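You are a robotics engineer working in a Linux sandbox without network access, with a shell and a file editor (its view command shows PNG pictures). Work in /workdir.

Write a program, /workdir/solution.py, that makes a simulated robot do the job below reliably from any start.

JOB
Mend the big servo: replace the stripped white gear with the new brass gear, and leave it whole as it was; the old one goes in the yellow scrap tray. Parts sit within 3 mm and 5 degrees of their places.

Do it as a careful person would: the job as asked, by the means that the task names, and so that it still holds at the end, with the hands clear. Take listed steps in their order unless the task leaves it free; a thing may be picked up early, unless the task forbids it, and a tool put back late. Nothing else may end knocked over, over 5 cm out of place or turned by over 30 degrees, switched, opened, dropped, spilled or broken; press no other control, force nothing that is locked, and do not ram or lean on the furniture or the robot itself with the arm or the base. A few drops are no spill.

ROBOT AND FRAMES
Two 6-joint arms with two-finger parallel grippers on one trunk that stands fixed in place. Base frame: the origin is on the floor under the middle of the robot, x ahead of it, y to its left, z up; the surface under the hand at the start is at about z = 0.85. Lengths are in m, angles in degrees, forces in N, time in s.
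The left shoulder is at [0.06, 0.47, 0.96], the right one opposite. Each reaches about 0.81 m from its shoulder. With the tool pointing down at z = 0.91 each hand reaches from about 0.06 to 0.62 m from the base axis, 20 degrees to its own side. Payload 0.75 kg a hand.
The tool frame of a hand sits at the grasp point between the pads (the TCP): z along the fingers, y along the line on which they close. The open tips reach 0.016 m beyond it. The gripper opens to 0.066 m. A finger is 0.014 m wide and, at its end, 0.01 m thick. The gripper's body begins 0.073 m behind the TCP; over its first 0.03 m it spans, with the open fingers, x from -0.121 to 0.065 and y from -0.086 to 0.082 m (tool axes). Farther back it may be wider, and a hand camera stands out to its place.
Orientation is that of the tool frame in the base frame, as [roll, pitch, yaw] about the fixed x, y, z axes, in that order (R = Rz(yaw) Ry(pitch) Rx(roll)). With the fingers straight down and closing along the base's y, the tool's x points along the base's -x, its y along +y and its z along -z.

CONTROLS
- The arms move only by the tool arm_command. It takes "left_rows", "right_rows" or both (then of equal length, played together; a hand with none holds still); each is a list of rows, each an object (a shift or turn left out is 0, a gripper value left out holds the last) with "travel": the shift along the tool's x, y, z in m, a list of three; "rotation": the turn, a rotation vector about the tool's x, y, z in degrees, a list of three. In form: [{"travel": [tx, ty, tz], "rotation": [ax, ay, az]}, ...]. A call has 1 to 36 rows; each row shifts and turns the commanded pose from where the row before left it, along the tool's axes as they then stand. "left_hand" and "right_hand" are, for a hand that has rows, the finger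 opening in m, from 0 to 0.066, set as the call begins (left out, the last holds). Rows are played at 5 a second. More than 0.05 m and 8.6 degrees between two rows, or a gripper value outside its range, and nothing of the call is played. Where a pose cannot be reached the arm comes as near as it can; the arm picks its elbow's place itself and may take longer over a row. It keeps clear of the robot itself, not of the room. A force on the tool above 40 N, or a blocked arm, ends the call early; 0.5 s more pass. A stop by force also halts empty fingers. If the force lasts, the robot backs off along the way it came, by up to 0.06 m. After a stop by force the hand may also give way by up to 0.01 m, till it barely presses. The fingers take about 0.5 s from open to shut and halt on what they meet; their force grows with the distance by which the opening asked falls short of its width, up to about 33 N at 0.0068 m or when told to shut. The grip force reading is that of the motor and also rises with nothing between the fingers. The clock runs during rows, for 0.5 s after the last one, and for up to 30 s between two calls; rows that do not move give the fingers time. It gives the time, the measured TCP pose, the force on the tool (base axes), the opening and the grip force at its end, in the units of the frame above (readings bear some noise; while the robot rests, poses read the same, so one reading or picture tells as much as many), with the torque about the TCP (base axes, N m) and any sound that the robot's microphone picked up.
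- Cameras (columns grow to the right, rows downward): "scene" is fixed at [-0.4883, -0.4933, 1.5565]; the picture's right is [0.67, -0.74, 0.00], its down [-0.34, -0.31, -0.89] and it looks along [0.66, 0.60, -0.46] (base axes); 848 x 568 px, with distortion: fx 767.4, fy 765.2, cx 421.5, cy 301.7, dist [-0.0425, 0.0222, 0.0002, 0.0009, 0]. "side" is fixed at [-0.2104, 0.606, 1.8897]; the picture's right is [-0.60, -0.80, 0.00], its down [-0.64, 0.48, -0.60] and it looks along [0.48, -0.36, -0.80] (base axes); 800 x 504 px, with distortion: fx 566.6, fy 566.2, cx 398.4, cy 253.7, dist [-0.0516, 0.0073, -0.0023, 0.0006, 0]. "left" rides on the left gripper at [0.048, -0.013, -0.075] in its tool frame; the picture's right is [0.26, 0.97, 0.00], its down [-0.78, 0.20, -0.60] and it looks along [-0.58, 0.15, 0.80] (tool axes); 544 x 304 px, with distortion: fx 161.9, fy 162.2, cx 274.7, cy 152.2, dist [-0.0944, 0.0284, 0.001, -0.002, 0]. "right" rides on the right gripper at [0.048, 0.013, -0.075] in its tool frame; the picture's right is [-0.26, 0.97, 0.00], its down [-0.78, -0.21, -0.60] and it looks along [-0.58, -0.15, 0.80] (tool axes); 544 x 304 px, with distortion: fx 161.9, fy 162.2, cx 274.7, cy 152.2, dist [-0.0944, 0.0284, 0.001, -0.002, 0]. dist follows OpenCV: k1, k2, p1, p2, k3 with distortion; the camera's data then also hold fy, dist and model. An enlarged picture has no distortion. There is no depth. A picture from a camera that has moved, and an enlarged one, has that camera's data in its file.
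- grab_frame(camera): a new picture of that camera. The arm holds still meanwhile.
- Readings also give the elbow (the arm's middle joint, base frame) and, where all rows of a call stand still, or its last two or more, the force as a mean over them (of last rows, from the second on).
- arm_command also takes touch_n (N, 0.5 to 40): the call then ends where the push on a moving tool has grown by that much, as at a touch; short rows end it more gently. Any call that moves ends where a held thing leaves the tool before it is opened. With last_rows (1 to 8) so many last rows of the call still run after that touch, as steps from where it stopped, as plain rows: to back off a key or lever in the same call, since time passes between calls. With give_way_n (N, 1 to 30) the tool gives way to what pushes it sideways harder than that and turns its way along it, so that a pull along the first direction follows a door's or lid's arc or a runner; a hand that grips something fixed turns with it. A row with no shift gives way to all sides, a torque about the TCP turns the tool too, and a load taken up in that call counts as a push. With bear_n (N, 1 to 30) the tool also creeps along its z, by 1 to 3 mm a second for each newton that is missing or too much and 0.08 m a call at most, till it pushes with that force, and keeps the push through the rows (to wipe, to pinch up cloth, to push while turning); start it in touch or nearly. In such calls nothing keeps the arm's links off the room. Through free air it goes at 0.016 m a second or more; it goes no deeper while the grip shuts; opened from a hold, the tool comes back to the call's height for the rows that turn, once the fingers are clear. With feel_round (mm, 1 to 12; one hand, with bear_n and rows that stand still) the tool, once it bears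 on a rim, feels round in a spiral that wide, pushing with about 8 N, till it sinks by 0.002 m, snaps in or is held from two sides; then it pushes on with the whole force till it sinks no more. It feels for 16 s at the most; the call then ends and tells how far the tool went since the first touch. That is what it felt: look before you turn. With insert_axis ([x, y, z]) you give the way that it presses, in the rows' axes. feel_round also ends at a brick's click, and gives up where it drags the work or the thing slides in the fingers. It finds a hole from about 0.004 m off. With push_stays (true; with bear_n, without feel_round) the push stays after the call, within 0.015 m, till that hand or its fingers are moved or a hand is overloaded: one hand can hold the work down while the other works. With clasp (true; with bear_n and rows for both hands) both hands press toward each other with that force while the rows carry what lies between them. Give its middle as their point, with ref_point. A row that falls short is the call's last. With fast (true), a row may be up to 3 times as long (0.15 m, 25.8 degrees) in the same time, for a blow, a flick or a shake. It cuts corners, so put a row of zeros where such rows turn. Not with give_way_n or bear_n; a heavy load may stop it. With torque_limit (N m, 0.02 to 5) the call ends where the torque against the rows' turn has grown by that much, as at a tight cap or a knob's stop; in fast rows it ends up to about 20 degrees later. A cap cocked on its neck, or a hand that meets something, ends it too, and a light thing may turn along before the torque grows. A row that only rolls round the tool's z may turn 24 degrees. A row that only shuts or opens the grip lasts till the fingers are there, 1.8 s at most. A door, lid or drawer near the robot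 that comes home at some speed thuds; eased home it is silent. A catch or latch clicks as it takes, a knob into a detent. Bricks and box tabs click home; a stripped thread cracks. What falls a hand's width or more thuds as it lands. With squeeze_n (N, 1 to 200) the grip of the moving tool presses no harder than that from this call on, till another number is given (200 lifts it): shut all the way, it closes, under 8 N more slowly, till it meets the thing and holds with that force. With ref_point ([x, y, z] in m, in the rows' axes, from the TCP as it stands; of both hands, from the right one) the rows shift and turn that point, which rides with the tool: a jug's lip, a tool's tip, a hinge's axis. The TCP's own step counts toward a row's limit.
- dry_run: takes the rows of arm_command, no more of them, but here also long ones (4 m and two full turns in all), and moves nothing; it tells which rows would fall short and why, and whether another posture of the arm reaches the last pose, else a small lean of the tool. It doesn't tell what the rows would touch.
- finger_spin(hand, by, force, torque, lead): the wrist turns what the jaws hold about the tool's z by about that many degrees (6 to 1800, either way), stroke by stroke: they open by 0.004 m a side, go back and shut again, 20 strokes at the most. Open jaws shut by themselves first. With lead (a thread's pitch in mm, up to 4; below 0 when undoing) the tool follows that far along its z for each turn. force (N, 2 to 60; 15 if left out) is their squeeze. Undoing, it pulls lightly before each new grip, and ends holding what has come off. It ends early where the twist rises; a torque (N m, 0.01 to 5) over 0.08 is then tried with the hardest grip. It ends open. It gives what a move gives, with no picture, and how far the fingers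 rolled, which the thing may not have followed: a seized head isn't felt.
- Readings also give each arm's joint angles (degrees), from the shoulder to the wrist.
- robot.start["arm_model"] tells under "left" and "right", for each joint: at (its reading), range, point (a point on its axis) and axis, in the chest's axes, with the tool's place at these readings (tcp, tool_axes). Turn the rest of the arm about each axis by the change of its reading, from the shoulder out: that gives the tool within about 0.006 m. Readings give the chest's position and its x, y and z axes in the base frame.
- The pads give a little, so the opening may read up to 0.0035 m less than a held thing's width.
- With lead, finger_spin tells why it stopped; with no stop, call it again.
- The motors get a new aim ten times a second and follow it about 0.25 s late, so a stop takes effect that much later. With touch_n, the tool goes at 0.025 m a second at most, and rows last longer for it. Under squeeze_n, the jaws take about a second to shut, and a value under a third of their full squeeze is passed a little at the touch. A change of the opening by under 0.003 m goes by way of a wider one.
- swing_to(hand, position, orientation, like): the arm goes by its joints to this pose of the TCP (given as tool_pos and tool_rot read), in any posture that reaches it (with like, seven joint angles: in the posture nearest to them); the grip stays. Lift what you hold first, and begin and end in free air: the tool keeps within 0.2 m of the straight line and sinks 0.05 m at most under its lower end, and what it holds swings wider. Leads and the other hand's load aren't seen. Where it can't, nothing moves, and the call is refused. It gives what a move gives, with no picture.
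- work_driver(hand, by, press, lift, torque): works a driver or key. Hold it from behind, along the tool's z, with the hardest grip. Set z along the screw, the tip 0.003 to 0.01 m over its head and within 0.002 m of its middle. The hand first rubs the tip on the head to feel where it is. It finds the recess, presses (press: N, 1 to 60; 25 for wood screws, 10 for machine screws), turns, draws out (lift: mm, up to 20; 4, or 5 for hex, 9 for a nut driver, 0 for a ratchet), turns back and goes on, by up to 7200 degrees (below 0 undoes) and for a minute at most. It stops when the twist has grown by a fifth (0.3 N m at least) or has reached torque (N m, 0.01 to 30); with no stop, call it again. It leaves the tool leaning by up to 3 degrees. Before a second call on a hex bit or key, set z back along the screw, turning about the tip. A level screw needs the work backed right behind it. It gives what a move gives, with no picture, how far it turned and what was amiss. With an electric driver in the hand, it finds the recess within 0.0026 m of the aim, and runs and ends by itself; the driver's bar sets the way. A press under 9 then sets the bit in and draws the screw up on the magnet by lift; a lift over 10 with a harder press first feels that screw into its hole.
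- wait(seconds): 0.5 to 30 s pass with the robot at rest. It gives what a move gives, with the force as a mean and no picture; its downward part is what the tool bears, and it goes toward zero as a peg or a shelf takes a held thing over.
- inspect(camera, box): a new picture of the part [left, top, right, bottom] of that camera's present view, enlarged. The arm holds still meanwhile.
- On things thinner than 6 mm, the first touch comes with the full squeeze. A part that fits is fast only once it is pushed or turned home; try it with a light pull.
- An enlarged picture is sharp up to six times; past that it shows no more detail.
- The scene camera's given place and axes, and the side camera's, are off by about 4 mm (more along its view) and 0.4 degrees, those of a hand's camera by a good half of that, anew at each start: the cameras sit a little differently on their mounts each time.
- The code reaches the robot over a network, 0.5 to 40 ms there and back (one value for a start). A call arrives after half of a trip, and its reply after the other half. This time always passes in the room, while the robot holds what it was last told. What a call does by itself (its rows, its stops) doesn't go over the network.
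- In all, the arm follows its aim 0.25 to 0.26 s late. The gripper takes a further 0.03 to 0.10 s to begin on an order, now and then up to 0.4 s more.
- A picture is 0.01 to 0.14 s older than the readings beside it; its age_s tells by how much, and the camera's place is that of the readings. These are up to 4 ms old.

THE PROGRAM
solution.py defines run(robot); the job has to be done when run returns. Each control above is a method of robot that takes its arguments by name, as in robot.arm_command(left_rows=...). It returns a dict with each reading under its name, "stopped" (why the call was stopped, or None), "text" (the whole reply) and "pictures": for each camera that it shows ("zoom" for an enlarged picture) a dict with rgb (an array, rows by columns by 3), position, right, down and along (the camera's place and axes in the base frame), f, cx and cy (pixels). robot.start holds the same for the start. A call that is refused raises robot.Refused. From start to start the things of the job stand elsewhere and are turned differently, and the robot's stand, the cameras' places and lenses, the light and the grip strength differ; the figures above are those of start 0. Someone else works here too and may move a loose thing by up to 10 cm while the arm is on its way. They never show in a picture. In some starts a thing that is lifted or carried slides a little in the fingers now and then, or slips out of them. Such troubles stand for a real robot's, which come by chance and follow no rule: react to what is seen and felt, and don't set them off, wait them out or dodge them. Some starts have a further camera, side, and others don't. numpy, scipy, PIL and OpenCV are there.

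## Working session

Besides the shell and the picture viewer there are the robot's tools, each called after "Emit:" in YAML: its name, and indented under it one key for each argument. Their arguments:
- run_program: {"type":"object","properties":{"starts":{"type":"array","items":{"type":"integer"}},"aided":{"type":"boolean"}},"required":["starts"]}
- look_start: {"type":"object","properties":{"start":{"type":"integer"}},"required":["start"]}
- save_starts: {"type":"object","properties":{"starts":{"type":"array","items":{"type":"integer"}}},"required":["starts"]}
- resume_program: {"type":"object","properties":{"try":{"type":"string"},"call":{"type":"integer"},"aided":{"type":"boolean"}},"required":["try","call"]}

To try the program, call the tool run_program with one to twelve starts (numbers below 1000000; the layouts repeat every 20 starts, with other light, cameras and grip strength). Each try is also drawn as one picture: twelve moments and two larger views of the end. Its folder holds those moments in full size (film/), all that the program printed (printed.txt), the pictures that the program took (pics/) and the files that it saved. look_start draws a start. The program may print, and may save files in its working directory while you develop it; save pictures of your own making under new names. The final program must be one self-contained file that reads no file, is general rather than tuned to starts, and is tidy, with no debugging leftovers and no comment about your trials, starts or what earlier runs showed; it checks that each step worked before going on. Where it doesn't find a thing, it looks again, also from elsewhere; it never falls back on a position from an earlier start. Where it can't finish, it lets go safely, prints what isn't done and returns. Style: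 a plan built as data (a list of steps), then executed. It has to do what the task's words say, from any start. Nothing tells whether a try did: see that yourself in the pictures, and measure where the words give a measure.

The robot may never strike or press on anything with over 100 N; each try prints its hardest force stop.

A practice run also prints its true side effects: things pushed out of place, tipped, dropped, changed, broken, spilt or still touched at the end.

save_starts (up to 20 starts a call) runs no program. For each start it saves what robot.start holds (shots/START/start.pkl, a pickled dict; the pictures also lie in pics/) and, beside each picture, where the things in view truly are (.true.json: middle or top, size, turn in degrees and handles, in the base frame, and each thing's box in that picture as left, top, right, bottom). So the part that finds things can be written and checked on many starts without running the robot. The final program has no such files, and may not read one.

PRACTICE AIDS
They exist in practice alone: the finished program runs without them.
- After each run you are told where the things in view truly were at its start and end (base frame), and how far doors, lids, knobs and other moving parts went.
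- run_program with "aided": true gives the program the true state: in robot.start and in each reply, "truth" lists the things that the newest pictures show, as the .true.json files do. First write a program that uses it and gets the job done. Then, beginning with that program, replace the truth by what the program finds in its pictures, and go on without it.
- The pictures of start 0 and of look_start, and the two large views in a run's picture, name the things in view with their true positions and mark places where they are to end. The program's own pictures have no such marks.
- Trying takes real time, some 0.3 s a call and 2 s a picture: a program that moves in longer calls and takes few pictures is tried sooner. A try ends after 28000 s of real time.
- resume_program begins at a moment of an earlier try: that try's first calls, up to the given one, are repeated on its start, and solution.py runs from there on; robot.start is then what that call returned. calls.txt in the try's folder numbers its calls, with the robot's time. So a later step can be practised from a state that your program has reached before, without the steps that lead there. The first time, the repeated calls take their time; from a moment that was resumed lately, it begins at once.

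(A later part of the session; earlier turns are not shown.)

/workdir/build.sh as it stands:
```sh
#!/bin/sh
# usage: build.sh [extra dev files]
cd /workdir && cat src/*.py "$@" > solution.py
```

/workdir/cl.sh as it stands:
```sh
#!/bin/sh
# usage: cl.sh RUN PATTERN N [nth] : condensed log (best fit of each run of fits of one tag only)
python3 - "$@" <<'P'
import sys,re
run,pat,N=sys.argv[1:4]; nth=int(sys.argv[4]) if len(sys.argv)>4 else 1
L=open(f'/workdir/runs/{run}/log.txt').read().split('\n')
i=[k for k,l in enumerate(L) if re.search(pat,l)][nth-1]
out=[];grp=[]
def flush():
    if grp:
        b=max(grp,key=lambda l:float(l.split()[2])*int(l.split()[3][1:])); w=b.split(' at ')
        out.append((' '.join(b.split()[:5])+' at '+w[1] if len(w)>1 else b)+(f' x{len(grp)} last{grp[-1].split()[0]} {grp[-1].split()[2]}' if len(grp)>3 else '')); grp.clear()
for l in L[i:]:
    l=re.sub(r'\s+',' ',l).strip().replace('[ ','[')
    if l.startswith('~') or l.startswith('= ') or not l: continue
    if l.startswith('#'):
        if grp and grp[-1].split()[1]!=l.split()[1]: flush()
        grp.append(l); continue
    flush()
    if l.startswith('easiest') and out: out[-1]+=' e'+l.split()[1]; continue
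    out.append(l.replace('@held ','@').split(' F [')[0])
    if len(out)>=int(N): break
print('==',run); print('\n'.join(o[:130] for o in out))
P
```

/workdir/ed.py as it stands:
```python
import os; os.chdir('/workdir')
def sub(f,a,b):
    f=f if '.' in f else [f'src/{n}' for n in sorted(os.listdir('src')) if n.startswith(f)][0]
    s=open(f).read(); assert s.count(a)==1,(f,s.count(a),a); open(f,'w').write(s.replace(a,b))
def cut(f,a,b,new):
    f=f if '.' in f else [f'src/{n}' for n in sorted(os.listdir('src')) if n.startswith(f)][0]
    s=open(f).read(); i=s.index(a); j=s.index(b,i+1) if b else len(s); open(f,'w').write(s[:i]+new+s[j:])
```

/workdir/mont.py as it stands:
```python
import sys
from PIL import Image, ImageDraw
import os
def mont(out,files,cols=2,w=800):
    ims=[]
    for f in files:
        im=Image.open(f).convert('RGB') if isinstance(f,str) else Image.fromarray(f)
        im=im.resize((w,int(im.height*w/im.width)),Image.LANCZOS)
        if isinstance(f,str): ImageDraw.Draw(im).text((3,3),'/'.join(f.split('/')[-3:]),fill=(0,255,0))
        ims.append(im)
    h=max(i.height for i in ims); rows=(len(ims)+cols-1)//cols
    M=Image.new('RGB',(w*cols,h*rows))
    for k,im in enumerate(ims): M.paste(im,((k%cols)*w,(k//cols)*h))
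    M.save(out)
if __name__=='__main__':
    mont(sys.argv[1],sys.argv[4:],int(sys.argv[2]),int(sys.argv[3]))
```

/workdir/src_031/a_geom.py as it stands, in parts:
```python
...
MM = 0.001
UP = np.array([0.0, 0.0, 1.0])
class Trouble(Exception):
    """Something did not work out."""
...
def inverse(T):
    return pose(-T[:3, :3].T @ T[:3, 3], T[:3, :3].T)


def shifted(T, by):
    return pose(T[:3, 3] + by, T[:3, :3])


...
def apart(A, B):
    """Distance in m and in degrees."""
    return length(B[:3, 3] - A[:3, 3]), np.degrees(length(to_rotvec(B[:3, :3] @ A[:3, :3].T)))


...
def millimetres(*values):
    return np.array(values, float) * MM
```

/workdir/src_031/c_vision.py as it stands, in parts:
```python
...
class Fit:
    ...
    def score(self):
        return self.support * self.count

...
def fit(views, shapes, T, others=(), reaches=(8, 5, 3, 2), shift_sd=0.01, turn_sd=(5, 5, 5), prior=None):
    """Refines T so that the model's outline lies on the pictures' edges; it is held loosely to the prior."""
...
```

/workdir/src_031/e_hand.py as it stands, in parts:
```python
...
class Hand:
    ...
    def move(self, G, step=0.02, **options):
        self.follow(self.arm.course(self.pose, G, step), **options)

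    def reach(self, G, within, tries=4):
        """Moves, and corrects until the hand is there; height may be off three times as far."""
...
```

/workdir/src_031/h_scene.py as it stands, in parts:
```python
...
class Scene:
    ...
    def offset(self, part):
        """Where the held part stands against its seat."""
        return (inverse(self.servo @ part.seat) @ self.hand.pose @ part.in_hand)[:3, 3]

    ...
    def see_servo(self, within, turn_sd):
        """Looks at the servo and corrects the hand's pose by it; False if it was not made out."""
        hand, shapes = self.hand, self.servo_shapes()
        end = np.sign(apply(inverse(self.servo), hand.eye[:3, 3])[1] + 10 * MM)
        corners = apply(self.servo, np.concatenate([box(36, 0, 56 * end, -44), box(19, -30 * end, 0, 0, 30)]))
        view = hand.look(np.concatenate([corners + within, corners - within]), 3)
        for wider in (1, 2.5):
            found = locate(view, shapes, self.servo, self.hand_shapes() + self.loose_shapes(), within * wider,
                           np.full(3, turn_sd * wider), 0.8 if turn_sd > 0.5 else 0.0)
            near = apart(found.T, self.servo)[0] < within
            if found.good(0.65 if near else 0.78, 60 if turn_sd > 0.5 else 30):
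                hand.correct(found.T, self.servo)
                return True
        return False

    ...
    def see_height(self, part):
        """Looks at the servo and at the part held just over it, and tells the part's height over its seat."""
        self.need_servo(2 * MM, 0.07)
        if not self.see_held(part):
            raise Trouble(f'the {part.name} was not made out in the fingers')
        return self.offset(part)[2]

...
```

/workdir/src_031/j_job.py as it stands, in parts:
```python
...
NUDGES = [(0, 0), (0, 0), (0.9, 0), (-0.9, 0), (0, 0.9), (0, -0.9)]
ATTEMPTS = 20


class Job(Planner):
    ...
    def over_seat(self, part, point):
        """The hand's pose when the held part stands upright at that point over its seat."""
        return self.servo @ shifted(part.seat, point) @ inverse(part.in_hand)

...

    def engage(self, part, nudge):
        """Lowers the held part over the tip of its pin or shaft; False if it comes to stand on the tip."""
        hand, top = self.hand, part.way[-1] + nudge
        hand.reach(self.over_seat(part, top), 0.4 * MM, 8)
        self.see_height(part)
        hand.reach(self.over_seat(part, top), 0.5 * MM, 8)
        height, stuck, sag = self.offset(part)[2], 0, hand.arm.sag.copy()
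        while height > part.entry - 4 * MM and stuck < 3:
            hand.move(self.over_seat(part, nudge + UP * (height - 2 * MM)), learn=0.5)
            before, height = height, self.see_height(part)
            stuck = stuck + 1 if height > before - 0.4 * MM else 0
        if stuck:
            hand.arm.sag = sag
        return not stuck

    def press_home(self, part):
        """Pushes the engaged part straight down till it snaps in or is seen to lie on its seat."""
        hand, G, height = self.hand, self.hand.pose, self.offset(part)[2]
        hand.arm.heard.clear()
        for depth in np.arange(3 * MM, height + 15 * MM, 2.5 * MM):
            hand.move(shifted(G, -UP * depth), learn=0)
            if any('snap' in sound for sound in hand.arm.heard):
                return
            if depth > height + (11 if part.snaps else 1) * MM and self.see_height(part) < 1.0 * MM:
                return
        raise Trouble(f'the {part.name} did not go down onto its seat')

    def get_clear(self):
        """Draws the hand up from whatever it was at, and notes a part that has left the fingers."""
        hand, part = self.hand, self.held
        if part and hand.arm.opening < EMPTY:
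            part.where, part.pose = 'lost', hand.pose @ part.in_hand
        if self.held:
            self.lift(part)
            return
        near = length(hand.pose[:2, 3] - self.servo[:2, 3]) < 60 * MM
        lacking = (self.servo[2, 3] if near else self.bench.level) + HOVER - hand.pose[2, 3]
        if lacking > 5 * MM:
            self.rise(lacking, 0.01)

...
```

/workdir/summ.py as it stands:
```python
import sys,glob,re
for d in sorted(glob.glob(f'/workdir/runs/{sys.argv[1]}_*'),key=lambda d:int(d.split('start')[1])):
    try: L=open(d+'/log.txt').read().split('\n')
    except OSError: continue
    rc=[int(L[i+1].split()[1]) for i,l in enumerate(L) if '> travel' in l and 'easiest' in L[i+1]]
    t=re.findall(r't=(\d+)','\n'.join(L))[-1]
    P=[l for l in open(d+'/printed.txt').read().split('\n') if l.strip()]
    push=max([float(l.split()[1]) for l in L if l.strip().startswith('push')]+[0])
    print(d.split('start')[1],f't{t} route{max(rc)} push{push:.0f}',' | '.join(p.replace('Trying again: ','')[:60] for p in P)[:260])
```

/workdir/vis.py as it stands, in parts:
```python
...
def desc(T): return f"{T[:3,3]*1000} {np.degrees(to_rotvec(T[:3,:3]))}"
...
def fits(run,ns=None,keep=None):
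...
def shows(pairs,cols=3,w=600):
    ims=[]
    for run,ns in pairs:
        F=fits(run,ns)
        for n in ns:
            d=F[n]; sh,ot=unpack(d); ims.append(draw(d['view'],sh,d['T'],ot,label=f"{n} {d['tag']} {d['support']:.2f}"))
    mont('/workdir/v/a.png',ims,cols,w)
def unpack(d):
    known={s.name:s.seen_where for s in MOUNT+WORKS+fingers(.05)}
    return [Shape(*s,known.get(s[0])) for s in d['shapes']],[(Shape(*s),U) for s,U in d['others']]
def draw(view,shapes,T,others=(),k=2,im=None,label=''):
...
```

```bash
cd /workdir && cat > t.py <<'E'
from ed import *
cut('j_','    def engage(','    def get_clear(','''    def engage(self, part, nudge):
        """Lowers the held part over the tip of its pin or shaft; False if it comes to stand on the tip."""
        hand, top = self.hand, part.way[-1] + nudge
        hand.reach(self.over_seat(part, top), 0.4 * MM, 8)
        self.see_height(part)
        hand.reach(self.over_seat(part, top), 0.5 * MM, 8)
        hand.arm.heard.clear()
        height = lowest = self.offset(part)[2]
        sag, stalls = hand.arm.sag.copy(), 0
        while height > part.entry - 4 * MM:
            if stalls == PATIENCE:
                hand.arm.sag = sag
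                return False
            hand.move(self.over_seat(part, nudge + UP * (height - 2 * MM)), learn=0.5)
            height = self.see_height(part)
            lowest, stalls = (height, 0) if height < lowest - 0.5 * MM else (lowest, stalls + 1)
        return True

    def press_home(self, part):
        """Pushes the engaged part straight down till it snaps in or is seen to lie on its seat."""
        hand, G, height = self.hand, self.hand.pose, self.offset(part)[2]
        for depth in np.arange(3 * MM, height + 17 * MM, 2.5 * MM):
            if any('snap' in sound for sound in hand.arm.heard):
                return
            hand.move(shifted(G, -UP * depth), learn=0)
            if depth > height + (11 if part.snaps else 1) * MM and self.see_height(part) < 1.0 * MM:
                return
        raise Trouble(f'the {part.name} did not go down onto its seat')

''')
sub('j_','ATTEMPTS = 20\n','PATIENCE = 7\nATTEMPTS = 20\n')
sub('h_','near = apart(found.T, self.servo)[0] < within','near = apart(found.T, self.servo)[0] < 1.5 * within')
E
python3 t.py && ./build.sh devtools.py && python3 -c "import solution"
```

```text
(no output)
```

Emit:
run_program:
  starts: [171,172,173,174,175,176,177,178,179,165,189,193]
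  aided: true

```text
start 171: the program ran to its end; ended at 718 s after 317 calls; force stops 0; side effects: gear new is still touched; picture: runs/032_start171/film.png
truly, at the start (base frame, m): new brass gear middle [0.493, 0.25, 0.858], turned 109.0 degrees; black gear cover middle [0.405, 0.18, 0.912], turned -90.0 degrees; red servo horn middle [0.405, 0.161, 0.934], turned -90.0 degrees; scrap tray top [0.395, -0.05, 0.854], turned -90.0 degrees; yellow scrap tray middle [0.395, -0.05, 0.862], turned -90.0 degrees; aa battery middle [0.47, -0.24, 0.857], turned -77.0 degrees; big servo leaflet middle [0.437, 0.567, 0.983], turned -92.0 degrees
truly, at the end (base frame, m): new brass gear middle [0.315, 0.201, 1.041], turned 44.0 degrees; black gear cover middle [0.432, 0.047, 0.862], turned -90.0 degrees; red servo horn middle [0.34, 0.076, 0.858], turned -76.0 degrees; stripped white gear middle [0.396, -0.046, 0.862], turned -56.0 degrees; scrap tray top [0.395, -0.05, 0.854], turned -90.0 degrees; yellow scrap tray middle [0.395, -0.05, 0.862], turned -90.0 degrees; wire cutters middle [0.653, 0.152, 0.855], turned -21.0 degrees; wire cutters handle middle [0.652, 0.184, 0.856], turned to -0.0 degrees (shut 0.0, open 22.0); big servo leaflet middle [0.437, 0.567, 0.983], turned -92.0 degrees; aa battery middle [0.47, -0.24, 0.857], turned -77.0 degrees
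truly, parts that move: wire cutters handle turns from 0 (shut) to 22 (open) degrees: -0 at the start, -0 to -0 on the way, -0 at the end
 as it is held; setting it down for a new grip.
Trying again: something is in the way of the hand.
The brass gear cannot be fitted as it is held; setting it down for a new grip.
Trying again: something is in the way of the hand.
The brass gear cannot be fitted as it is held; setting it down for a new grip.
Trying again: something is in the way of the hand.
The brass gear cannot be fitted as it is held; setting it down for a new grip.
Trying again: something is in the way of the hand.
The brass gear cannot be fitted as it is held; setting it down for a new grip.
Trying again: something is in the way of the hand.
The brass gear cannot be fitted as it is held; setting it down for a new grip.
Trying again: something is in the way of the hand.
The brass gear cannot be fitted as it is held; setting it down for a new grip.
Trying again: something is in the way of the hand.
The brass gear cannot be fitted as it is held; setting it down for a new grip.
Trying again: something is in the way of the hand.
The brass gear cannot be fitted as it is held; setting it down for a new grip.
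Trying again: something is in the way of the hand.
The brass gear cannot be fitted as it is held; setting it down for a new grip.
Trying again: something is in the way of the hand.
The brass gear cannot be fitted as it is held; setting it down for a new grip.
Trying again: something is in the way of the hand.
The brass gear cannot be fitted as it is held; setting it down for a new grip.
Trying again: something is in the way of the hand.
The brass gear cannot be fitted as it is held; setting it down for a new grip.
Trying again: something is in the way of the hand.
The brass gear cannot be fitted as it is held; setting it down for a new grip.
Trying again: something is in the way of the hand.
The brass gear cannot be fitted as it is held; setting it down for a new grip.
Trying again: something is in the way of the hand.
The brass gear cannot be fitted as it is held; setting it down for a new grip.
Trying again: something is in the way of the hand.
The brass gear cannot be fitted as it is held; setting it down for a new grip.
Trying again: something is in the way of the hand.
The brass gear cannot be fitted as it is held; setting it down for a new grip.
Trying again: something is in the way of the hand.
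Stopped: the brass gear could not be brought to the servo. Not done: fit the brass gear; put the cover back; put the horn back; take the hand away.
Also, something is in the way of the hand.

start 172: the program ran to its end; ended at 341 s after 291 calls; force stops 0; side effects: none; picture: runs/032_start172/film.png
truly, at the start (base frame, m): new brass gear middle [0.437, 0.159, 0.858], turned 131.0 degrees; black gear cover middle [0.355, 0.13, 0.912], turned -90.0 degrees; red servo horn middle [0.355, 0.111, 0.934], turned -90.0 degrees; scrap tray top [0.345, -0.1, 0.854], turned -90.0 degrees; big servo leaflet middle [0.374, 0.494, 0.983], turned -93.0 degrees; aa battery middle [0.42, -0.29, 0.857], turned -77.0 degrees; yellow scrap tray middle [0.345, -0.1, 0.862], turned -90.0 degrees; wire cutters middle [0.603, 0.102, 0.855], turned -21.0 degrees; wire cutters handle middle [0.602, 0.134, 0.856], turned to -0.0 degrees (shut 0.0, open 22.0); camera tripod middle [0.755, 0.112, 1.115], turned -39.0 degrees
truly, at the end (base frame, m): new brass gear middle [0.355, 0.131, 0.908], turned -19.0 degrees; black gear cover middle [0.355, 0.13, 0.912], turned -90.0 degrees; red servo horn middle [0.355, 0.111, 0.934], turned -90.0 degrees; stripped white gear middle [0.342, -0.097, 0.862], turned -62.0 degrees; scrap tray top [0.345, -0.1, 0.854], turned -90.0 degrees; yellow scrap tray middle [0.345, -0.1, 0.862], turned -90.0 degrees; aa battery middle [0.42, -0.29, 0.857], turned -77.0 degrees; wire cutters middle [0.603, 0.102, 0.855], turned -21.0 degrees; wire cutters handle middle [0.602, 0.134, 0.856], turned to -0.0 degrees (shut 0.0, open 22.0); big servo leaflet middle [0.374, 0.494, 0.983], turned -93.0 degrees; camera tripod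 middle [0.755, 0.112, 1.115], turned -39.0 degrees
truly, parts that move: wire cutters handle turns from 0 (shut) to 22 (open) degrees: -0 at the start, -0 to -0 on the way, -0 at the end
The servo is mended.

start 173: the program ran to its end; ended at 429 s after 344 calls; force stops 0; side effects: none; picture: runs/032_start173/film.png
truly, at the start (base frame, m): new brass gear middle [0.431, -0.05, 0.858], turned 19.0 degrees; black gear cover middle [0.455, 0.08, 0.912], turned -90.0 degrees; red servo horn middle [0.455, 0.061, 0.934], turned -90.0 degrees; scrap tray top [0.445, -0.15, 0.854], turned -90.0 degrees; yellow scrap tray middle [0.445, -0.15, 0.862], turned -90.0 degrees; aa battery middle [0.52, -0.34, 0.857], turned -77.0 degrees; big servo leaflet middle [0.47, 0.472, 0.983], turned -90.0 degrees
truly, at the end (base frame, m): black gear cover middle [0.455, 0.08, 0.912], turned -90.0 degrees; red servo horn middle [0.455, 0.061, 0.934], turned -90.0 degrees; stripped white gear middle [0.455, -0.134, 0.863], turned -68.0 degrees; scrap tray top [0.446, -0.149, 0.854], turned -90.0 degrees; yellow scrap tray middle [0.446, -0.149, 0.862], turned -90.0 degrees; wire cutters middle [0.703, 0.052, 0.855], turned -21.0 degrees; wire cutters handle middle [0.702, 0.084, 0.856], turned to -0.0 degrees (shut 0.0, open 22.0); aa battery middle [0.52, -0.34, 0.857], turned -77.0 degrees; big servo leaflet middle [0.47, 0.472, 0.983], turned -90.0 degrees
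truly, parts that move: wire cutters handle turns from 0 (shut) to 22 (open) degrees: -0 at the start, -0 to -0 on the way, -0 at the end
The servo is mended.

start 174: the program ran to its end; ended at 380 s after 345 calls; force stops 0; side effects: none; picture: runs/032_start174/film.png
truly, at the start (base frame, m): new brass gear middle [0.317, 0.264, 0.858], turned -158.0 degrees; black gear cover middle [0.405, 0.13, 0.912], turned -90.0 degrees; red servo horn middle [0.405, 0.111, 0.934], turned -90.0 degrees; scrap tray top [0.395, -0.1, 0.854], turned -90.0 degrees; yellow scrap tray middle [0.395, -0.1, 0.862], turned -90.0 degrees; big servo leaflet middle [0.449, 0.52, 0.983], turned -90.0 degrees; aa battery middle [0.47, -0.29, 0.857], turned -77.0 degrees; wire cutters handle middle [0.652, 0.134, 0.856], turned to -0.0 degrees (shut 0.0, open 22.0); wire cutters middle [0.653, 0.102, 0.855], turned -21.0 degrees
truly, at the end (base frame, m): new brass gear middle [0.405, 0.131, 0.908], turned 30.0 degrees; black gear cover middle [0.405, 0.13, 0.912], turned -90.0 degrees; red servo horn middle [0.405, 0.111, 0.934], turned -90.0 degrees; stripped white gear middle [0.398, -0.095, 0.863], turned -47.0 degrees; scrap tray top [0.395, -0.1, 0.854], turned -90.0 degrees; yellow scrap tray middle [0.395, -0.1, 0.862], turned -90.0 degrees; wire cutters middle [0.653, 0.102, 0.855], turned -21.0 degrees; wire cutters handle middle [0.652, 0.134, 0.856], turned to -0.0 degrees (shut 0.0, open 22.0); aa battery middle [0.47, -0.29, 0.857], turned -77.0 degrees; big servo leaflet middle [0.449, 0.52, 0.983], turned -90.0 degrees; camera tripod middle [0.805, 0.112, 1.115], turned -39.0 degrees
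truly, parts that move: wire cutters handle turns from 0 (shut) to 22 (open) degrees: -0 at the start, -0 to -0 on the way, -0 at the end
The servo is mended.

start 175: the program ran to its end; ended at 400 s after 289 calls; force stops 0; side effects: none; picture: runs/032_start175/film.png
truly, at the start (base frame, m): new brass gear middle [0.354, 0.085, 0.858], turned 18.0 degrees; black gear cover middle [0.405, 0.08, 0.912], turned -90.0 degrees; red servo horn middle [0.405, 0.061, 0.934], turned -90.0 degrees; scrap tray top [0.395, -0.15, 0.854], turned -90.0 degrees; yellow scrap tray middle [0.395, -0.15, 0.862], turned -90.0 degrees; big servo leaflet middle [0.423, 0.442, 0.983], turned -94.0 degrees; aa battery middle [0.47, -0.34, 0.857], turned -77.0 degrees; wire cutters middle [0.653, 0.052, 0.855], turned -21.0 degrees; wire cutters handle middle [0.652, 0.084, 0.856], turned to -0.0 degrees (shut 0.0, open 22.0)
truly, at the end (base frame, m): new brass gear middle [0.405, 0.081, 0.908], turned -66.0 degrees; black gear cover middle [0.405, 0.08, 0.912], turned -90.0 degrees; red servo horn middle [0.405, 0.061, 0.934], turned -90.0 degrees; stripped white gear middle [0.392, -0.133, 0.863], turned -71.0 degrees; scrap tray top [0.395, -0.15, 0.854], turned -90.0 degrees; yellow scrap tray middle [0.395, -0.15, 0.862], turned -90.0 degrees; aa battery middle [0.47, -0.34, 0.857], turned -77.0 degrees; wire cutters middle [0.653, 0.052, 0.855], turned -21.0 degrees; big servo leaflet middle [0.423, 0.442, 0.983], turned -94.0 degrees; wire cutters handle middle [0.652, 0.084, 0.856], turned to -0.0 degrees (shut 0.0, open 22.0); camera tripod middle [0.805, 0.062, 1.115], turned -39.0 degrees
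truly, parts that move: wire cutters handle turns from 0 (shut) to 22 (open) degrees: -0 at the start, -0 to -0 on the way, -0 at the end
The servo is mended.

start 176: the program ran to its end; ended at 355 s after 301 calls; force stops 0; side effects: none; picture: runs/032_start176/film.png
truly, at the start (base frame, m): new brass gear middle [0.292, 0.043, 0.858], turned -93.0 degrees; black gear cover middle [0.305, 0.18, 0.912], turned -90.0 degrees; red servo horn middle [0.305, 0.161, 0.934], turned -90.0 degrees; scrap tray top [0.295, -0.05, 0.854], turned -90.0 degrees; big servo leaflet middle [0.32, 0.562, 0.983], turned -88.0 degrees; wire cutters handle middle [0.552, 0.184, 0.856], turned to -0.0 degrees (shut 0.0, open 22.0); wire cutters middle [0.553, 0.152, 0.855], turned -21.0 degrees; camera tripod middle [0.705, 0.162, 1.115], turned -39.0 degrees; aa battery middle [0.37, -0.24, 0.857], turned -77.0 degrees; yellow scrap tray middle [0.295, -0.05, 0.862], turned -90.0 degrees
truly, at the end (base frame, m): new brass gear middle [0.305, 0.181, 0.908], turned -126.0 degrees; black gear cover middle [0.305, 0.18, 0.912], turned -90.0 degrees; red servo horn middle [0.305, 0.161, 0.934], turned -90.0 degrees; stripped white gear middle [0.292, -0.05, 0.862], turned -65.0 degrees; scrap tray top [0.295, -0.05, 0.854], turned -90.0 degrees; yellow scrap tray middle [0.295, -0.05, 0.862], turned -90.0 degrees; wire cutters middle [0.553, 0.152, 0.855], turned -21.0 degrees; wire cutters handle middle [0.552, 0.184, 0.856], turned to -0.0 degrees (shut 0.0, open 22.0); aa battery middle [0.37, -0.24, 0.857], turned -77.0 degrees; big servo leaflet middle [0.32, 0.562, 0.983], turned -88.0 degrees; camera tripod middle [0.705, 0.162, 1.115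], turned -39.0 degrees
truly, parts that move: wire cutters handle turns from 0 (shut) to 22 (open) degrees: -0 at the start, -0 to -0 on the way, -0 at the end; tripod pan head turns from -180 (shut) to 180 (open) degrees: -0 at the start, -0 to -0 on the way, -0 at the end; tripod tilt handle turns from -40 (shut) to 80 (open) degrees: -0 at the start, -0 to -0 on the way, -0 at the end
The servo is mended.

start 177: the program ran to its end; ended at 354 s after 294 calls; force stops 0; side effects: none; picture: runs/032_start177/film.png
truly, at the start (base frame, m): new brass gear middle [0.348, -0.01, 0.858], turned -56.0 degrees; black gear cover middle [0.405, 0.08, 0.912], turned -90.0 degrees; red servo horn middle [0.405, 0.061, 0.934], turned -90.0 degrees; scrap tray top [0.395, -0.15, 0.854], turned -90.0 degrees; yellow scrap tray middle [0.395, -0.15, 0.862], turned -90.0 degrees; aa battery middle [0.47, -0.34, 0.857], turned -77.0 degrees; big servo leaflet middle [0.449, 0.47, 0.983], turned -90.0 degrees; wire cutters middle [0.653, 0.052, 0.855], turned -21.0 degrees
truly, at the end (base frame, m): new brass gear middle [0.405, 0.081, 0.908], turned -90.0 degrees; black gear cover middle [0.405, 0.08, 0.912], turned -90.0 degrees; red servo horn middle [0.405, 0.061, 0.934], turned -90.0 degrees; stripped white gear middle [0.396, -0.138, 0.862], turned -62.0 degrees; scrap tray top [0.395, -0.15, 0.854], turned -90.0 degrees; yellow scrap tray middle [0.395, -0.15, 0.862], turned -90.0 degrees; wire cutters middle [0.653, 0.052, 0.855], turned -21.0 degrees; wire cutters handle middle [0.652, 0.084, 0.856], turned to -0.0 degrees (shut 0.0, open 22.0); big servo leaflet middle [0.449, 0.47, 0.983], turned -90.0 degrees; camera tripod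 middle [0.805, 0.062, 1.115], turned -39.0 degrees
truly, parts that move: wire cutters handle turns from 0 (shut) to 22 (open) degrees: -0 at the start, -0 to -0 on the way, -0 at the end
The servo is mended.

start 178: the program ran to its end; ended at 323 s after 277 calls; force stops 0; side effects: none; picture: runs/032_start178/film.png
truly, at the start (base frame, m): new brass gear middle [0.28, 0.225, 0.858], turned -133.0 degrees; black gear cover middle [0.355, 0.18, 0.912], turned -90.0 degrees; red servo horn middle [0.355, 0.161, 0.934], turned -90.0 degrees; scrap tray top [0.345, -0.05, 0.854], turned -90.0 degrees; big servo leaflet middle [0.365, 0.564, 0.983], turned -89.0 degrees; aa battery middle [0.42, -0.24, 0.857], turned -77.0 degrees; camera tripod middle [0.755, 0.162, 1.115], turned -39.0 degrees
truly, at the end (base frame, m): new brass gear middle [0.355, 0.181, 0.908], turned 173.0 degrees; black gear cover middle [0.355, 0.18, 0.912], turned -90.0 degrees; red servo horn middle [0.355, 0.161, 0.934], turned -90.0 degrees; stripped white gear middle [0.343, -0.05, 0.862], turned -61.0 degrees; scrap tray top [0.345, -0.05, 0.854], turned -90.0 degrees; yellow scrap tray middle [0.345, -0.05, 0.862], turned -90.0 degrees; wire cutters middle [0.603, 0.152, 0.855], turned -21.0 degrees; wire cutters handle middle [0.602, 0.184, 0.856], turned to -0.0 degrees (shut 0.0, open 22.0); aa battery middle [0.42, -0.24, 0.857], turned -77.0 degrees; big servo leaflet middle [0.365, 0.564, 0.983], turned -89.0 degrees; camera tripod middle [0.755, 0.162, 1.115], turned -39.0 degrees
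truly, parts that move: wire cutters handle turns from 0 (shut) to 22 (open) degrees: -0 at the start, -0 to -0 on the way, -0 at the end
The servo is mended.

start 179: the program ran to its end; ended at 419 s after 385 calls; force stops 0; side effects: none; picture: runs/032_start179/film.png
truly, at the start (base frame, m): new brass gear middle [0.457, 0.126, 0.858], turned 54.0 degrees; black gear cover middle [0.355, 0.08, 0.912], turned -90.0 degrees; red servo horn middle [0.355, 0.061, 0.934], turned -90.0 degrees; scrap tray top [0.345, -0.15, 0.854], turned -90.0 degrees; yellow scrap tray middle [0.345, -0.15, 0.862], turned -90.0 degrees; big servo leaflet middle [0.38, 0.469, 0.983], turned -89.0 degrees; aa battery middle [0.42, -0.34, 0.857], turned -77.0 degrees; wire cutters handle middle [0.602, 0.084, 0.856], turned to -0.0 degrees (shut 0.0, open 22.0); wire cutters middle [0.603, 0.052, 0.855], turned -21.0 degrees; camera tripod middle [0.755, 0.062, 1.115], turned -39.0 degrees
truly, at the end (base frame, m): new brass gear middle [0.355, 0.081, 0.908], turned 29.0 degrees; black gear cover middle [0.355, 0.08, 0.912], turned -90.0 degrees; red servo horn middle [0.355, 0.061, 0.934], turned -91.0 degrees; stripped white gear middle [0.344, -0.138, 0.863], turned -54.0 degrees; scrap tray top [0.345, -0.15, 0.854], turned -90.0 degrees; yellow scrap tray middle [0.345, -0.15, 0.862], turned -90.0 degrees; aa battery middle [0.42, -0.34, 0.857], turned -77.0 degrees; wire cutters middle [0.603, 0.052, 0.855], turned -21.0 degrees; wire cutters handle middle [0.602, 0.084, 0.856], turned to -0.0 degrees (shut 0.0, open 22.0); big servo leaflet middle [0.38, 0.469, 0.983], turned -89.0 degrees; camera tripod middle [0.755, 0.062, 1.115],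 turned -39.0 degrees
truly, parts that move: wire cutters handle turns from 0 (shut) to 22 (open) degrees: -0 at the start, -0 to -0 on the way, -0 at the end
The servo is mended.

start 165: the program ran to its end; ended at 397 s after 325 calls; force stops 0; side effects: none; picture: runs/032_start165/film.png
truly, at the start (base frame, m): new brass gear middle [0.391, 0.289, 0.858], turned 157.0 degrees; black gear cover middle [0.455, 0.23, 0.912], turned -90.0 degrees; red servo horn middle [0.455, 0.211, 0.934], turned -90.0 degrees; scrap tray top [0.445, 0.0, 0.854], turned -90.0 degrees; big servo leaflet middle [0.489, 0.611, 0.983], turned -93.0 degrees; yellow scrap tray middle [0.445, 0.0, 0.862], turned -90.0 degrees
truly, at the end (base frame, m): new brass gear middle [0.455, 0.231, 0.908], turned -30.0 degrees; black gear cover middle [0.455, 0.23, 0.912], turned -90.0 degrees; red servo horn middle [0.455, 0.211, 0.934], turned -90.0 degrees; stripped white gear middle [0.443, -0.001, 0.862], turned -50.0 degrees; scrap tray top [0.445, 0.0, 0.854], turned -90.0 degrees; yellow scrap tray middle [0.445, 0.0, 0.862], turned -90.0 degrees; wire cutters middle [0.703, 0.202, 0.855], turned -21.0 degrees; wire cutters handle middle [0.702, 0.234, 0.856], turned to -0.0 degrees (shut 0.0, open 22.0); big servo leaflet middle [0.489, 0.611, 0.983], turned -93.0 degrees; camera tripod middle [0.855, 0.212, 1.115], turned -39.0 degrees
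truly, parts that move: wire cutters handle turns from 0 (shut) to 22 (open) degrees: -0 at the start, -0 to -0 on the way, -0 at the end
Trying again: the brass gear has left the fingers.
Trying again: the left arm stopped: stopped in row 2 (left hand): the held thing left the tool; the commanded pose is now the measured one.
Trying again: the brass gear has left the fingers.
Trying again: the left arm stopped: stopped in row 2 (left hand): the held thing left the tool; the commanded pose is now the measured one.
The servo is mended.

start 189: the program ran to its end; ended at 381 s after 341 calls; force stops 0; side effects: none; picture: runs/032_start189/film.png
truly, at the start (base frame, m): new brass gear middle [0.419, -0.038, 0.858], turned 143.0 degrees; black gear cover middle [0.455, 0.08, 0.912], turned -90.0 degrees; red servo horn middle [0.455, 0.061, 0.934], turned -90.0 degrees; scrap tray top [0.445, -0.15, 0.854], turned -90.0 degrees; yellow scrap tray middle [0.445, -0.15, 0.862], turned -90.0 degrees; big servo leaflet middle [0.474, 0.449, 0.983], turned -94.0 degrees; aa battery middle [0.52, -0.34, 0.857], turned -77.0 degrees
truly, at the end (base frame, m): new brass gear middle [0.455, 0.081, 0.908], turned 87.0 degrees; black gear cover middle [0.455, 0.08, 0.912], turned -90.0 degrees; red servo horn middle [0.455, 0.061, 0.934], turned -90.0 degrees; stripped white gear middle [0.45, -0.147, 0.863], turned -51.0 degrees; scrap tray top [0.445, -0.15, 0.854], turned -90.0 degrees; yellow scrap tray middle [0.445, -0.15, 0.862], turned -90.0 degrees; wire cutters middle [0.703, 0.052, 0.855], turned -21.0 degrees; wire cutters handle middle [0.702, 0.084, 0.856], turned to -0.0 degrees (shut 0.0, open 22.0); big servo leaflet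 middle [0.474, 0.449, 0.983], turned -94.0 degrees; aa battery middle [0.52, -0.34, 0.857], turned -77.0 degrees; camera tripod middle [0.855, 0.062, 1.115], turned -39.0 degrees
truly, parts that move: wire cutters handle turns from 0 (shut) to 22 (open) degrees: -0 at the start, -0 to -0 on the way, -0 at the end
The servo is mended.

start 193: the program ran to its end; ended at 521 s after 498 calls; force stops 0; side effects: none; picture: runs/032_start193/film.png
truly, at the start (base frame, m): new brass gear middle [0.431, -0.05, 0.858], turned 19.0 degrees; black gear cover middle [0.455, 0.08, 0.912], turned -90.0 degrees; red servo horn middle [0.455, 0.061, 0.934], turned -90.0 degrees; scrap tray top [0.445, -0.15, 0.854], turned -90.0 degrees; yellow scrap tray middle [0.445, -0.15, 0.862], turned -90.0 degrees; big servo leaflet middle [0.47, 0.472, 0.983], turned -90.0 degrees; aa battery middle [0.52, -0.34, 0.857], turned -77.0 degrees
truly, at the end (base frame, m): new brass gear middle [0.455, 0.081, 0.908], turned -17.0 degrees; black gear cover middle [0.455, 0.08, 0.912], turned -90.0 degrees; red servo horn middle [0.455, 0.061, 0.934], turned -89.0 degrees; stripped white gear middle [0.454, -0.147, 0.863], turned -63.0 degrees; scrap tray top [0.445, -0.15, 0.854], turned -90.0 degrees; yellow scrap tray middle [0.445, -0.15, 0.862], turned -90.0 degrees; wire cutters middle [0.703, 0.052, 0.855], turned -21.0 degrees; wire cutters handle middle [0.702, 0.084, 0.856], turned to -0.0 degrees (shut 0.0, open 22.0); aa battery middle [0.52, -0.34, 0.857], turned -77.0 degrees; big servo leaflet middle [0.47, 0.472, 0.983], turned -90.0 degrees
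truly, parts that move: wire cutters handle turns from 0 (shut) to 22 (open) degrees: -0 at the start, -0 to -0 on the way, -0 at the end
The servo is mended.
```

```bash
cd /workdir; python3 summ.py 032; grep "TRUE new brass" runs/032_start173/log.txt; ./cl.sh 032_start171 'shift brass' 60
```

```text
165 t392 route405 push11 the brass gear has left the fingers. | the left arm stopped: stopped in row 2 (left hand): the held | the brass gear has left the fingers. | the left arm stopped: stopped in row 2 (left hand): the held | The servo is mended.
171 t709 route40 push24 the left arm stopped: stopped in row 20 (left hand): the hel | The brass gear cannot be fitted as it is held; setting it do | The brass gear cannot be fitted as it is held; setting it do | something is in the way of the hand. | The brass gear cannot be fitted 
172 t335 route117 push12 The servo is mended.
173 t423 route294 push0 The servo is mended.
174 t374 route50 push12 The servo is mended.
175 t394 route212 push0 The servo is mended.
176 t350 route36 push0 The servo is mended.
177 t349 route35 push0 The servo is mended.
178 t318 route43 push0 The servo is mended.
179 t414 route50 push0 The servo is mended.
189 t373 route443 push0 The servo is mended.
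193 t514 route507 push12 The servo is mended.
   TRUE new brass gear [ -24.0 -130.0  -42.0] yaw 19.0 tilt 0
   TRUE new brass gear [ 0.0  1.0  8.0] yaw -29.0 tilt 0
== 032_start171
> shift brass gear servo t=151
> take brass gear t=151
> choose_grip brass gear t=151 e4
> travel [91.6 72.2 2.3] h-155 l-19 0.0415 t=151 e22
TRUE circuit board [255.0 450.0 -44.0] yaw -103.0 tilt 0
#41 servo 0.62 n140 h0 d [-1.2 4.9 0.2] [-2.3 1.1 0.4]
#43 brass 0.91 n176 h14 at [87.8 83.7 -54.0] [0.4 -0.0 115.4]
> choose_grip brass gear t=157 e1
#45 brass 0.91 n310 h25 at [86.8 85.1 -49.2] [0.2 -0.5 128.0]
@brass gear w24.6 grip [0.8 -0.3 -0.5] [-0.4 0.4 0.1] off [87.8 83.9 -50.2] [-0.2 -0.7 128.1]
> lift brass gear t=195
#47 brass 0.96 n241 h24 at [86.5 85.0 -23.4] [1.1 -0.8 128.2]
@brass gear w24.6 grip [0.5 -0.3 0.0] [-0.3 0.1 0.1] off [86.5 83.9 -23.7] [1.1 -0.8 128.2]
> put_on brass gear t=197
> travel [-0.3 4.9 55.4] h90 l-20 t=197 e33
STOPPED stopped in row 20 (left hand): the held thing left the tool; the commanded pose is now the measured one
TROUBLE the left arm stopped: stopped in row 20 (left hand): the held thing left the tool; the commanded pose is now the measured 
TROUBLE the left arm stopped: stopped in row 20 (left hand): the held thing left the tool; the commanded pose is now the measured 
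> find brass gear t=204
> recognise brass gear t=204
TRUE new brass gear [61.0 40.0 -37.0] yaw 48.0 tilt 90
#64 brass 0.92 n155 h13 at [56.7 51.2 -33.2] [86.3 33.5 42.1] x21 last#68 0.74
> take brass gear t=204
> choose_grip brass gear t=204 e574
> travel [66.0 42.2 4.0] h138 l-10 0.0415 t=204 e3
#69 servo 0.93 n282 h0 d [1.0 2.3 6.4] [-0.4 0.1 -0.2]
#70 brass 0.95 n181 h16 at [55.6 45.7 -37.5] [81.5 41.7 33.5]
> choose_grip brass gear t=215 e592
#72 brass 0.88 n264 h26 at [55.6 46.8 -36.2] [81.3 41.9 34.7]
@brass gear w25.6 grip [-4.9 -0.2 -4.1] [-0.4 -79.4 -0.7] off [55.3 45.6 -36.4] [80.6 41.9 33.7]
> lift brass gear t=222
#74 brass 0.95 n211 h25 at [52.6 47.5 -8.7] [81.8 42.8 33.3]
@brass gear w25.6 grip [-4.8 -0.2 -4.1] [-0.5 -79.5 -0.8] off [52.6 46.4 -9.0] [81.8 42.8 33.3]
> put_on brass gear t=224
#75 brass 0.95 n212 h25 at [52.8 47.4 -8.5] [81.7 42.8 33.3]
@brass gear w25.6 grip [-4.8 -0.2 -4.1] [-0.5 -79.5 -0.8] off [52.8 46.3 -8.8] [81.7 42.8 33.3]
> set_down brass gear t=224
> choose_spot brass gear t=224 e14
> travel [-75.3 9.2 -5.9] h90 l-10 t=224 e18
#76 servo 0.88 n183 h0 d [-3.5 0.6 0.4] [0.6 -0.7 0.7]
#77 brass 0.97 n249 h29 at [-68.1 21.4 4.0] [89.0 -0.3 -1.6]
@brass gear w25.6 grip [-5.0 -0.3 -4.1] [-0.4 -79.5 -0.6] off [-68.1 20.3 3.7] [89.0 -0.3 -1.6]
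> let_go brass gear bench t=244
TRUE new brass gear [-74.0 13.0 -37.0] yaw -1.0 tilt 90
#78 brass 0.93 n257 h19 at [-74.5 21.5 -36.0] [90.2 -4.5 3.0]
> take brass gear t=249
> choose_grip brass gear t=249 e156
> travel [-74.3 12.8 5.1] h89 l40 0.0415 t=249 e11
#79 servo 0.93 n159 h0 d [-5.3 11.4 -8.9] [1.7 0.9 0.2]
#81 brass 0.82 n155 h0 at [-75.4 20.5 -29.0] [90.7 -6.1 3.7]
> choose_grip brass gear t=254 e157
#83 brass 0.79 n244 h2 at [-75.0 20.1 -35.6] [89.4 5.1 -5.7] x7 last#88 0.76
@brass gear w25.3 grip [-2.1 0.1 0.7] [-3.7 -29.8 -5.6] off [-73.7 18.5 -35.3] [89.0 10.7 -11.8]
> lift brass gear t=268
#89 brass 0.81 n172 h0 at [-76.0 23.1 -10.5] [90.5 12.8 -13.0]
@brass gear w25.3 grip [-1.9 0.2 0.5] [-4.2 -30.2 -5.8] off [-76.0 22.0 -10.8] [90.5 12.8 -13.0]
> put_on brass gear t=271
#92 brass 0.85 n178 h0 at [-75.5 23.1 -9.7] [90.4 12.6 -12.9]
@brass gear w25.3 grip [-2.0 0.1 0.6] [-4.0 -30.2 -5.7] off [-75.5 22.0 -10.0] [90.4 12.6 -12.9]
> set_down brass gear t=271
```

```bash
cd /workdir && ./cl.sh 032_start171 '> set_down brass' 40 2; n=$(grep -n "> set_down brass" runs/032_start171/log.txt | sed -n 2p | cut -d: -f1); sed -n "$n,+22p" runs/032_start171/log.txt | sed -e 's/  */ /g' | cut -c1-170
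```

```text
== 032_start171
> set_down brass gear t=271
> choose_spot brass gear t=271 e21
> travel [-75.4 -13.6 -7.4] h90 l-48 t=271 e25
#94 servo 0.26 n81 h0 d [24.3 -7.3 -6.7] [1.1 -5.6 8.8]
#95 brass 0.87 n118 h0 at [-78.9 -9.8 -15.0] [2.3 0.1 -7.4]
@brass gear w25.3 grip [-1.9 0.1 0.4] [-4.2 -30.2 -5.7] off [-78.9 -10.9 -15.3] [2.3 0.1 -7.4]
push 10.3
push 21.3
TROUBLE something is in the way of the hand
TROUBLE something is in the way of the hand
> lift brass gear t=299
> put_on brass gear t=300
#99 brass 0.86 n78 h1 at [-69.6 -13.9 -15.4] [-0.6 -1.4 -2.9] x4 last#99 0.86
@brass gear w24.8 grip [-2.1 -0.1 1.0] [-1.4 -28.4 -3.1] off [-69.6 -15.0 -15.7] [-0.6 -1.4 -2.9]
> set_down brass gear t=300
> choose_spot brass gear t=300 e10
> travel [-75.3 -14.0 -7.8] h90 l-48 t=300 e1
#101 servo 0.27 n63 h0 d [-27.2 7.7 8.2] [-5.7 0.6 -9.9]
#102 brass 0.88 n109 h0 at [-75.7 -9.5 -15.2] [0.0 -0.4 -3.0]
@brass gear w24.8 grip [-1.8 -0.2 0.8] [-1.1 -28.2 -2.9] off [-75.7 -10.6 -15.5] [0.0 -0.4 -3.0]
push 10.5
push 21.6
TROUBLE something is in the way of the hand
TROUBLE something is in the way of the hand
> lift brass gear t=323
> put_on brass gear t=324
#103 brass 0.86 n100 h0 at [-70.7 -12.3 -15.6] [-0.6 -1.5 -3.2]
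@brass gear w24.8 grip [-1.8 -0.2 0.8] [-1.1 -28.2 -2.9] off [-70.7 -13.4 -15.9] [-0.6 -1.5 -3.2]
> set_down brass gear t=324
> choose_spot brass gear t=324 e10
> travel [-75.3 -13.7 -7.8] h90 l-48 t=324 e1
#105 servo 0.25 n72 h0 d [21.5 -7.2 -5.7] [0.1 -5.2 6.6]
#106 brass 0.85 n111 h1 at [-77.2 -9.5 -13.3] [0.2 -0.2 -3.6]
@brass gear w24.8 grip [-2.0 -0.2 0.9] [-1.2 -28.2 -2.8] off [-77.2 -10.6 -13.6] [0.2 -0.2 -3.6]
push 11.3
push 22.6
TROUBLE something is in the way of the hand
TROUBLE something is in the way of the hand
> lift brass gear t=346
> put_on brass gear t=348
 > set_down brass gear t=271
 > choose_spot brass gear t=271
 easiest 21 #430/1394
 = [-75.0 -9.5 -49.8] [ 2.2 0.2 -6.9]
 > travel [-75.4 -13.6 -7.4] h90 l-48 t=271
 easiest 25 #0/24
 ~ miss [-4.0 -0.4 1.6] dz3 sag [-0.2 -0.7 0.3 0.2 0.3 -0.3] w [-1.0 1.0 1.0 1.0 1.0 -1.0] F [-4.8, 0.1, 4.2]
 #93 servo 0.27 n77 h0 d [19.0 -9.5 -5.8] [-1.8 -2.1 1.2] 
 #94 servo 0.26 n81 h0 d [24.3 -7.3 -6.7] [ 1.1 -5.6 8.8] 
 #95 brass 0.87 n118 h0 d [-0.4 -0.1 -0.9] [-0.1 0.3 -0.1] at [-78.9 -9.8 -15.0] [ 2.3 0.1 -7.4]
 @held brass gear w25.3 grip [-1.9 0.1 0.4] [ -4.2 -30.2 -5.7] off [-78.9 -10.9 -15.3] [ 2.3 0.1 -7.4] F [-4.8, 0.1, 4.2]
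 ~ miss [ 1.2 -3.6 7.9] dz-25 sag [-0.4 -0.1 0.2 -0.8 0.3 0.6] w [-1.0 1.0 1.0 1.0 -1.0 -1.0] F [-1.4, 1.0, 15.6]
 push 10.3
 ~ miss [ 2.9 -4.1 7.7] dz-8 sag [-0.6 0.4 0.5 -1.1 0.3 0.3] w [-1.0 1.0 -1.0 -1.0 -1.0 1.0] F [-13.5, 4.5, 14.8]
 push 21.3
 TROUBLE something is in the way of the hand
 TROUBLE something is in the way of the hand
 > lift brass gear t=299
 ~ miss [ 1.4 0.0 -1.0] dz17 sag [-0.2 -0.8 0.3 -0.1 0.5 0.0] w [-1.0 -1.0 -1.0 -1.0 1.0 1.0] F [0.4, -0.4, -10.9]
 > put_on brass gear t=300
 #96 brass 0.43 n63 h-1 d [ 3.1 -0.9 -0.0] [-1.2 -0.1 -3.5] at [-67.4 -15.2 -15.8] [ 0.1 -0.6 -9.8]
 #97 brass 0.42 n67 h0 d [ 2.8 3.4 0.6] [-0.2 -0.5 3.2] at [-67.4 -10.6 -15.1] [ 1.1 -1.2 0.8]
 #98 brass 0.43 n68 h-1 d [ 2.5 3.1 0.6] [-0.8 -0.5 -0.4] at [-67.4 -11.3 -15.1] [ 0.5 -1.0 -10.8]
```

```bash
cd /workdir && python3 -c "
from vis import *
shows([('032_start171',[78,81,83,88,89,92,94,95,97])],3,620)"
```

```text
(no output)
```

View /workdir/v/a.png

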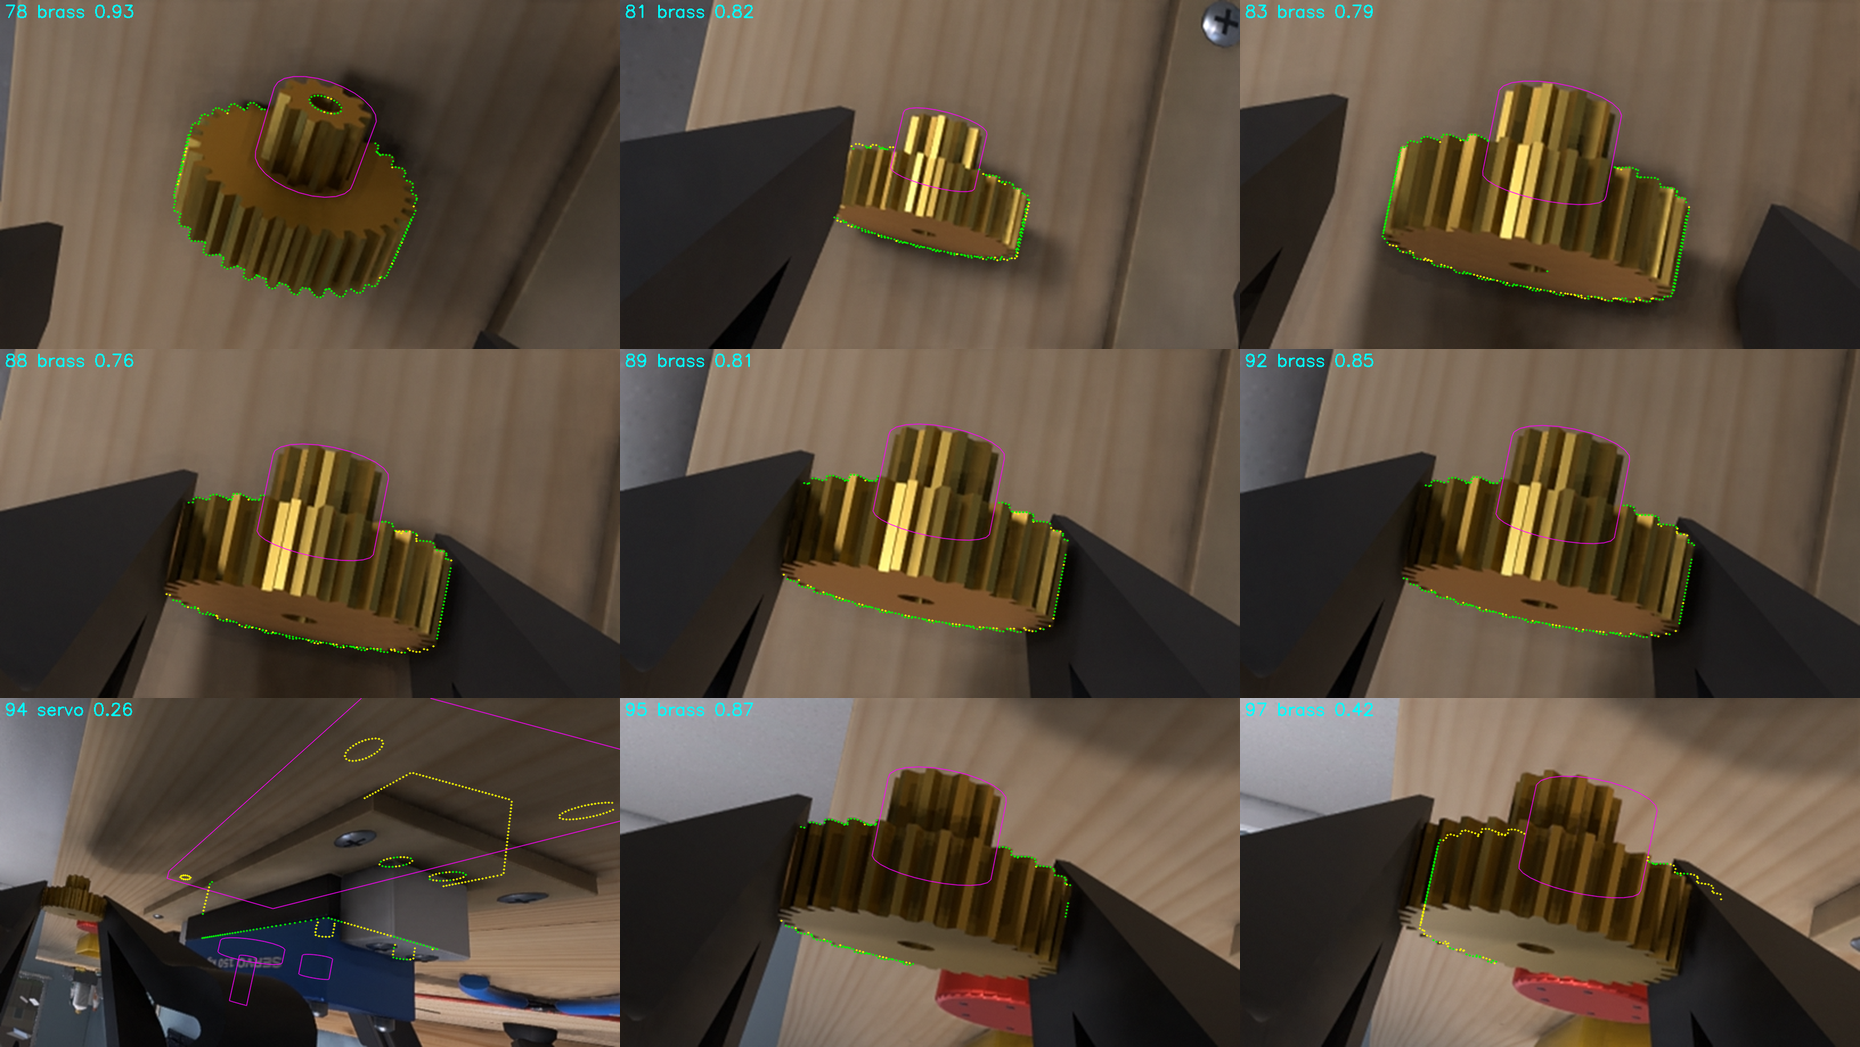

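```bash
cd /workdir && cat > t.py <<'E'
from vis import *
F=fits('032_start171',[93,100,104]); ims=[]
for n,d in F.items():
    sh,ot=unpack(d); best=None; P=d['prior']
    for dx,dy,dz in product((-10,0,10),(-16,0,16),(-20,-10,0,10,20)):
        T=shifted(P,millimetres(dx,dy,dz)); f=fit([d['view']],sh,T,ot,(20,14,10,7,5,3,2),0.02,(4,4,4))
        if best is None or f.score()>best.score(): best=f
    print(n,best.support,best.count,desc(inverse(P)@best.T),'cam',desc(inverse(best.T)@d['place']))
    ims+=[draw(d['view'],sh,P,ot),draw(d['view'],sh,best.T,ot)]
mont('/workdir/v/a.png',ims[:4],2,800)
E
python3 t.py
```

```text
93 0.3314285714285714 91 [-10.38  25.08 -10.02] [-4.83  6.03 -4.39] cam [-88.48  54.75  28.20] [ 98.72  15.33   7.43]
100 0.2682119205298013 85 [ 5.72  8.67  5.39] [ 2.21 -3.99  0.04] cam [-92.68  80.68  17.58] [92.56 19.76 -5.53]
104 0.30978260869565216 91 [-10.85  25.61  -9.73] [-4.94  6.29 -4.24] cam [-85.59  55.26  27.01] [ 98.88  15.66   6.87]
```

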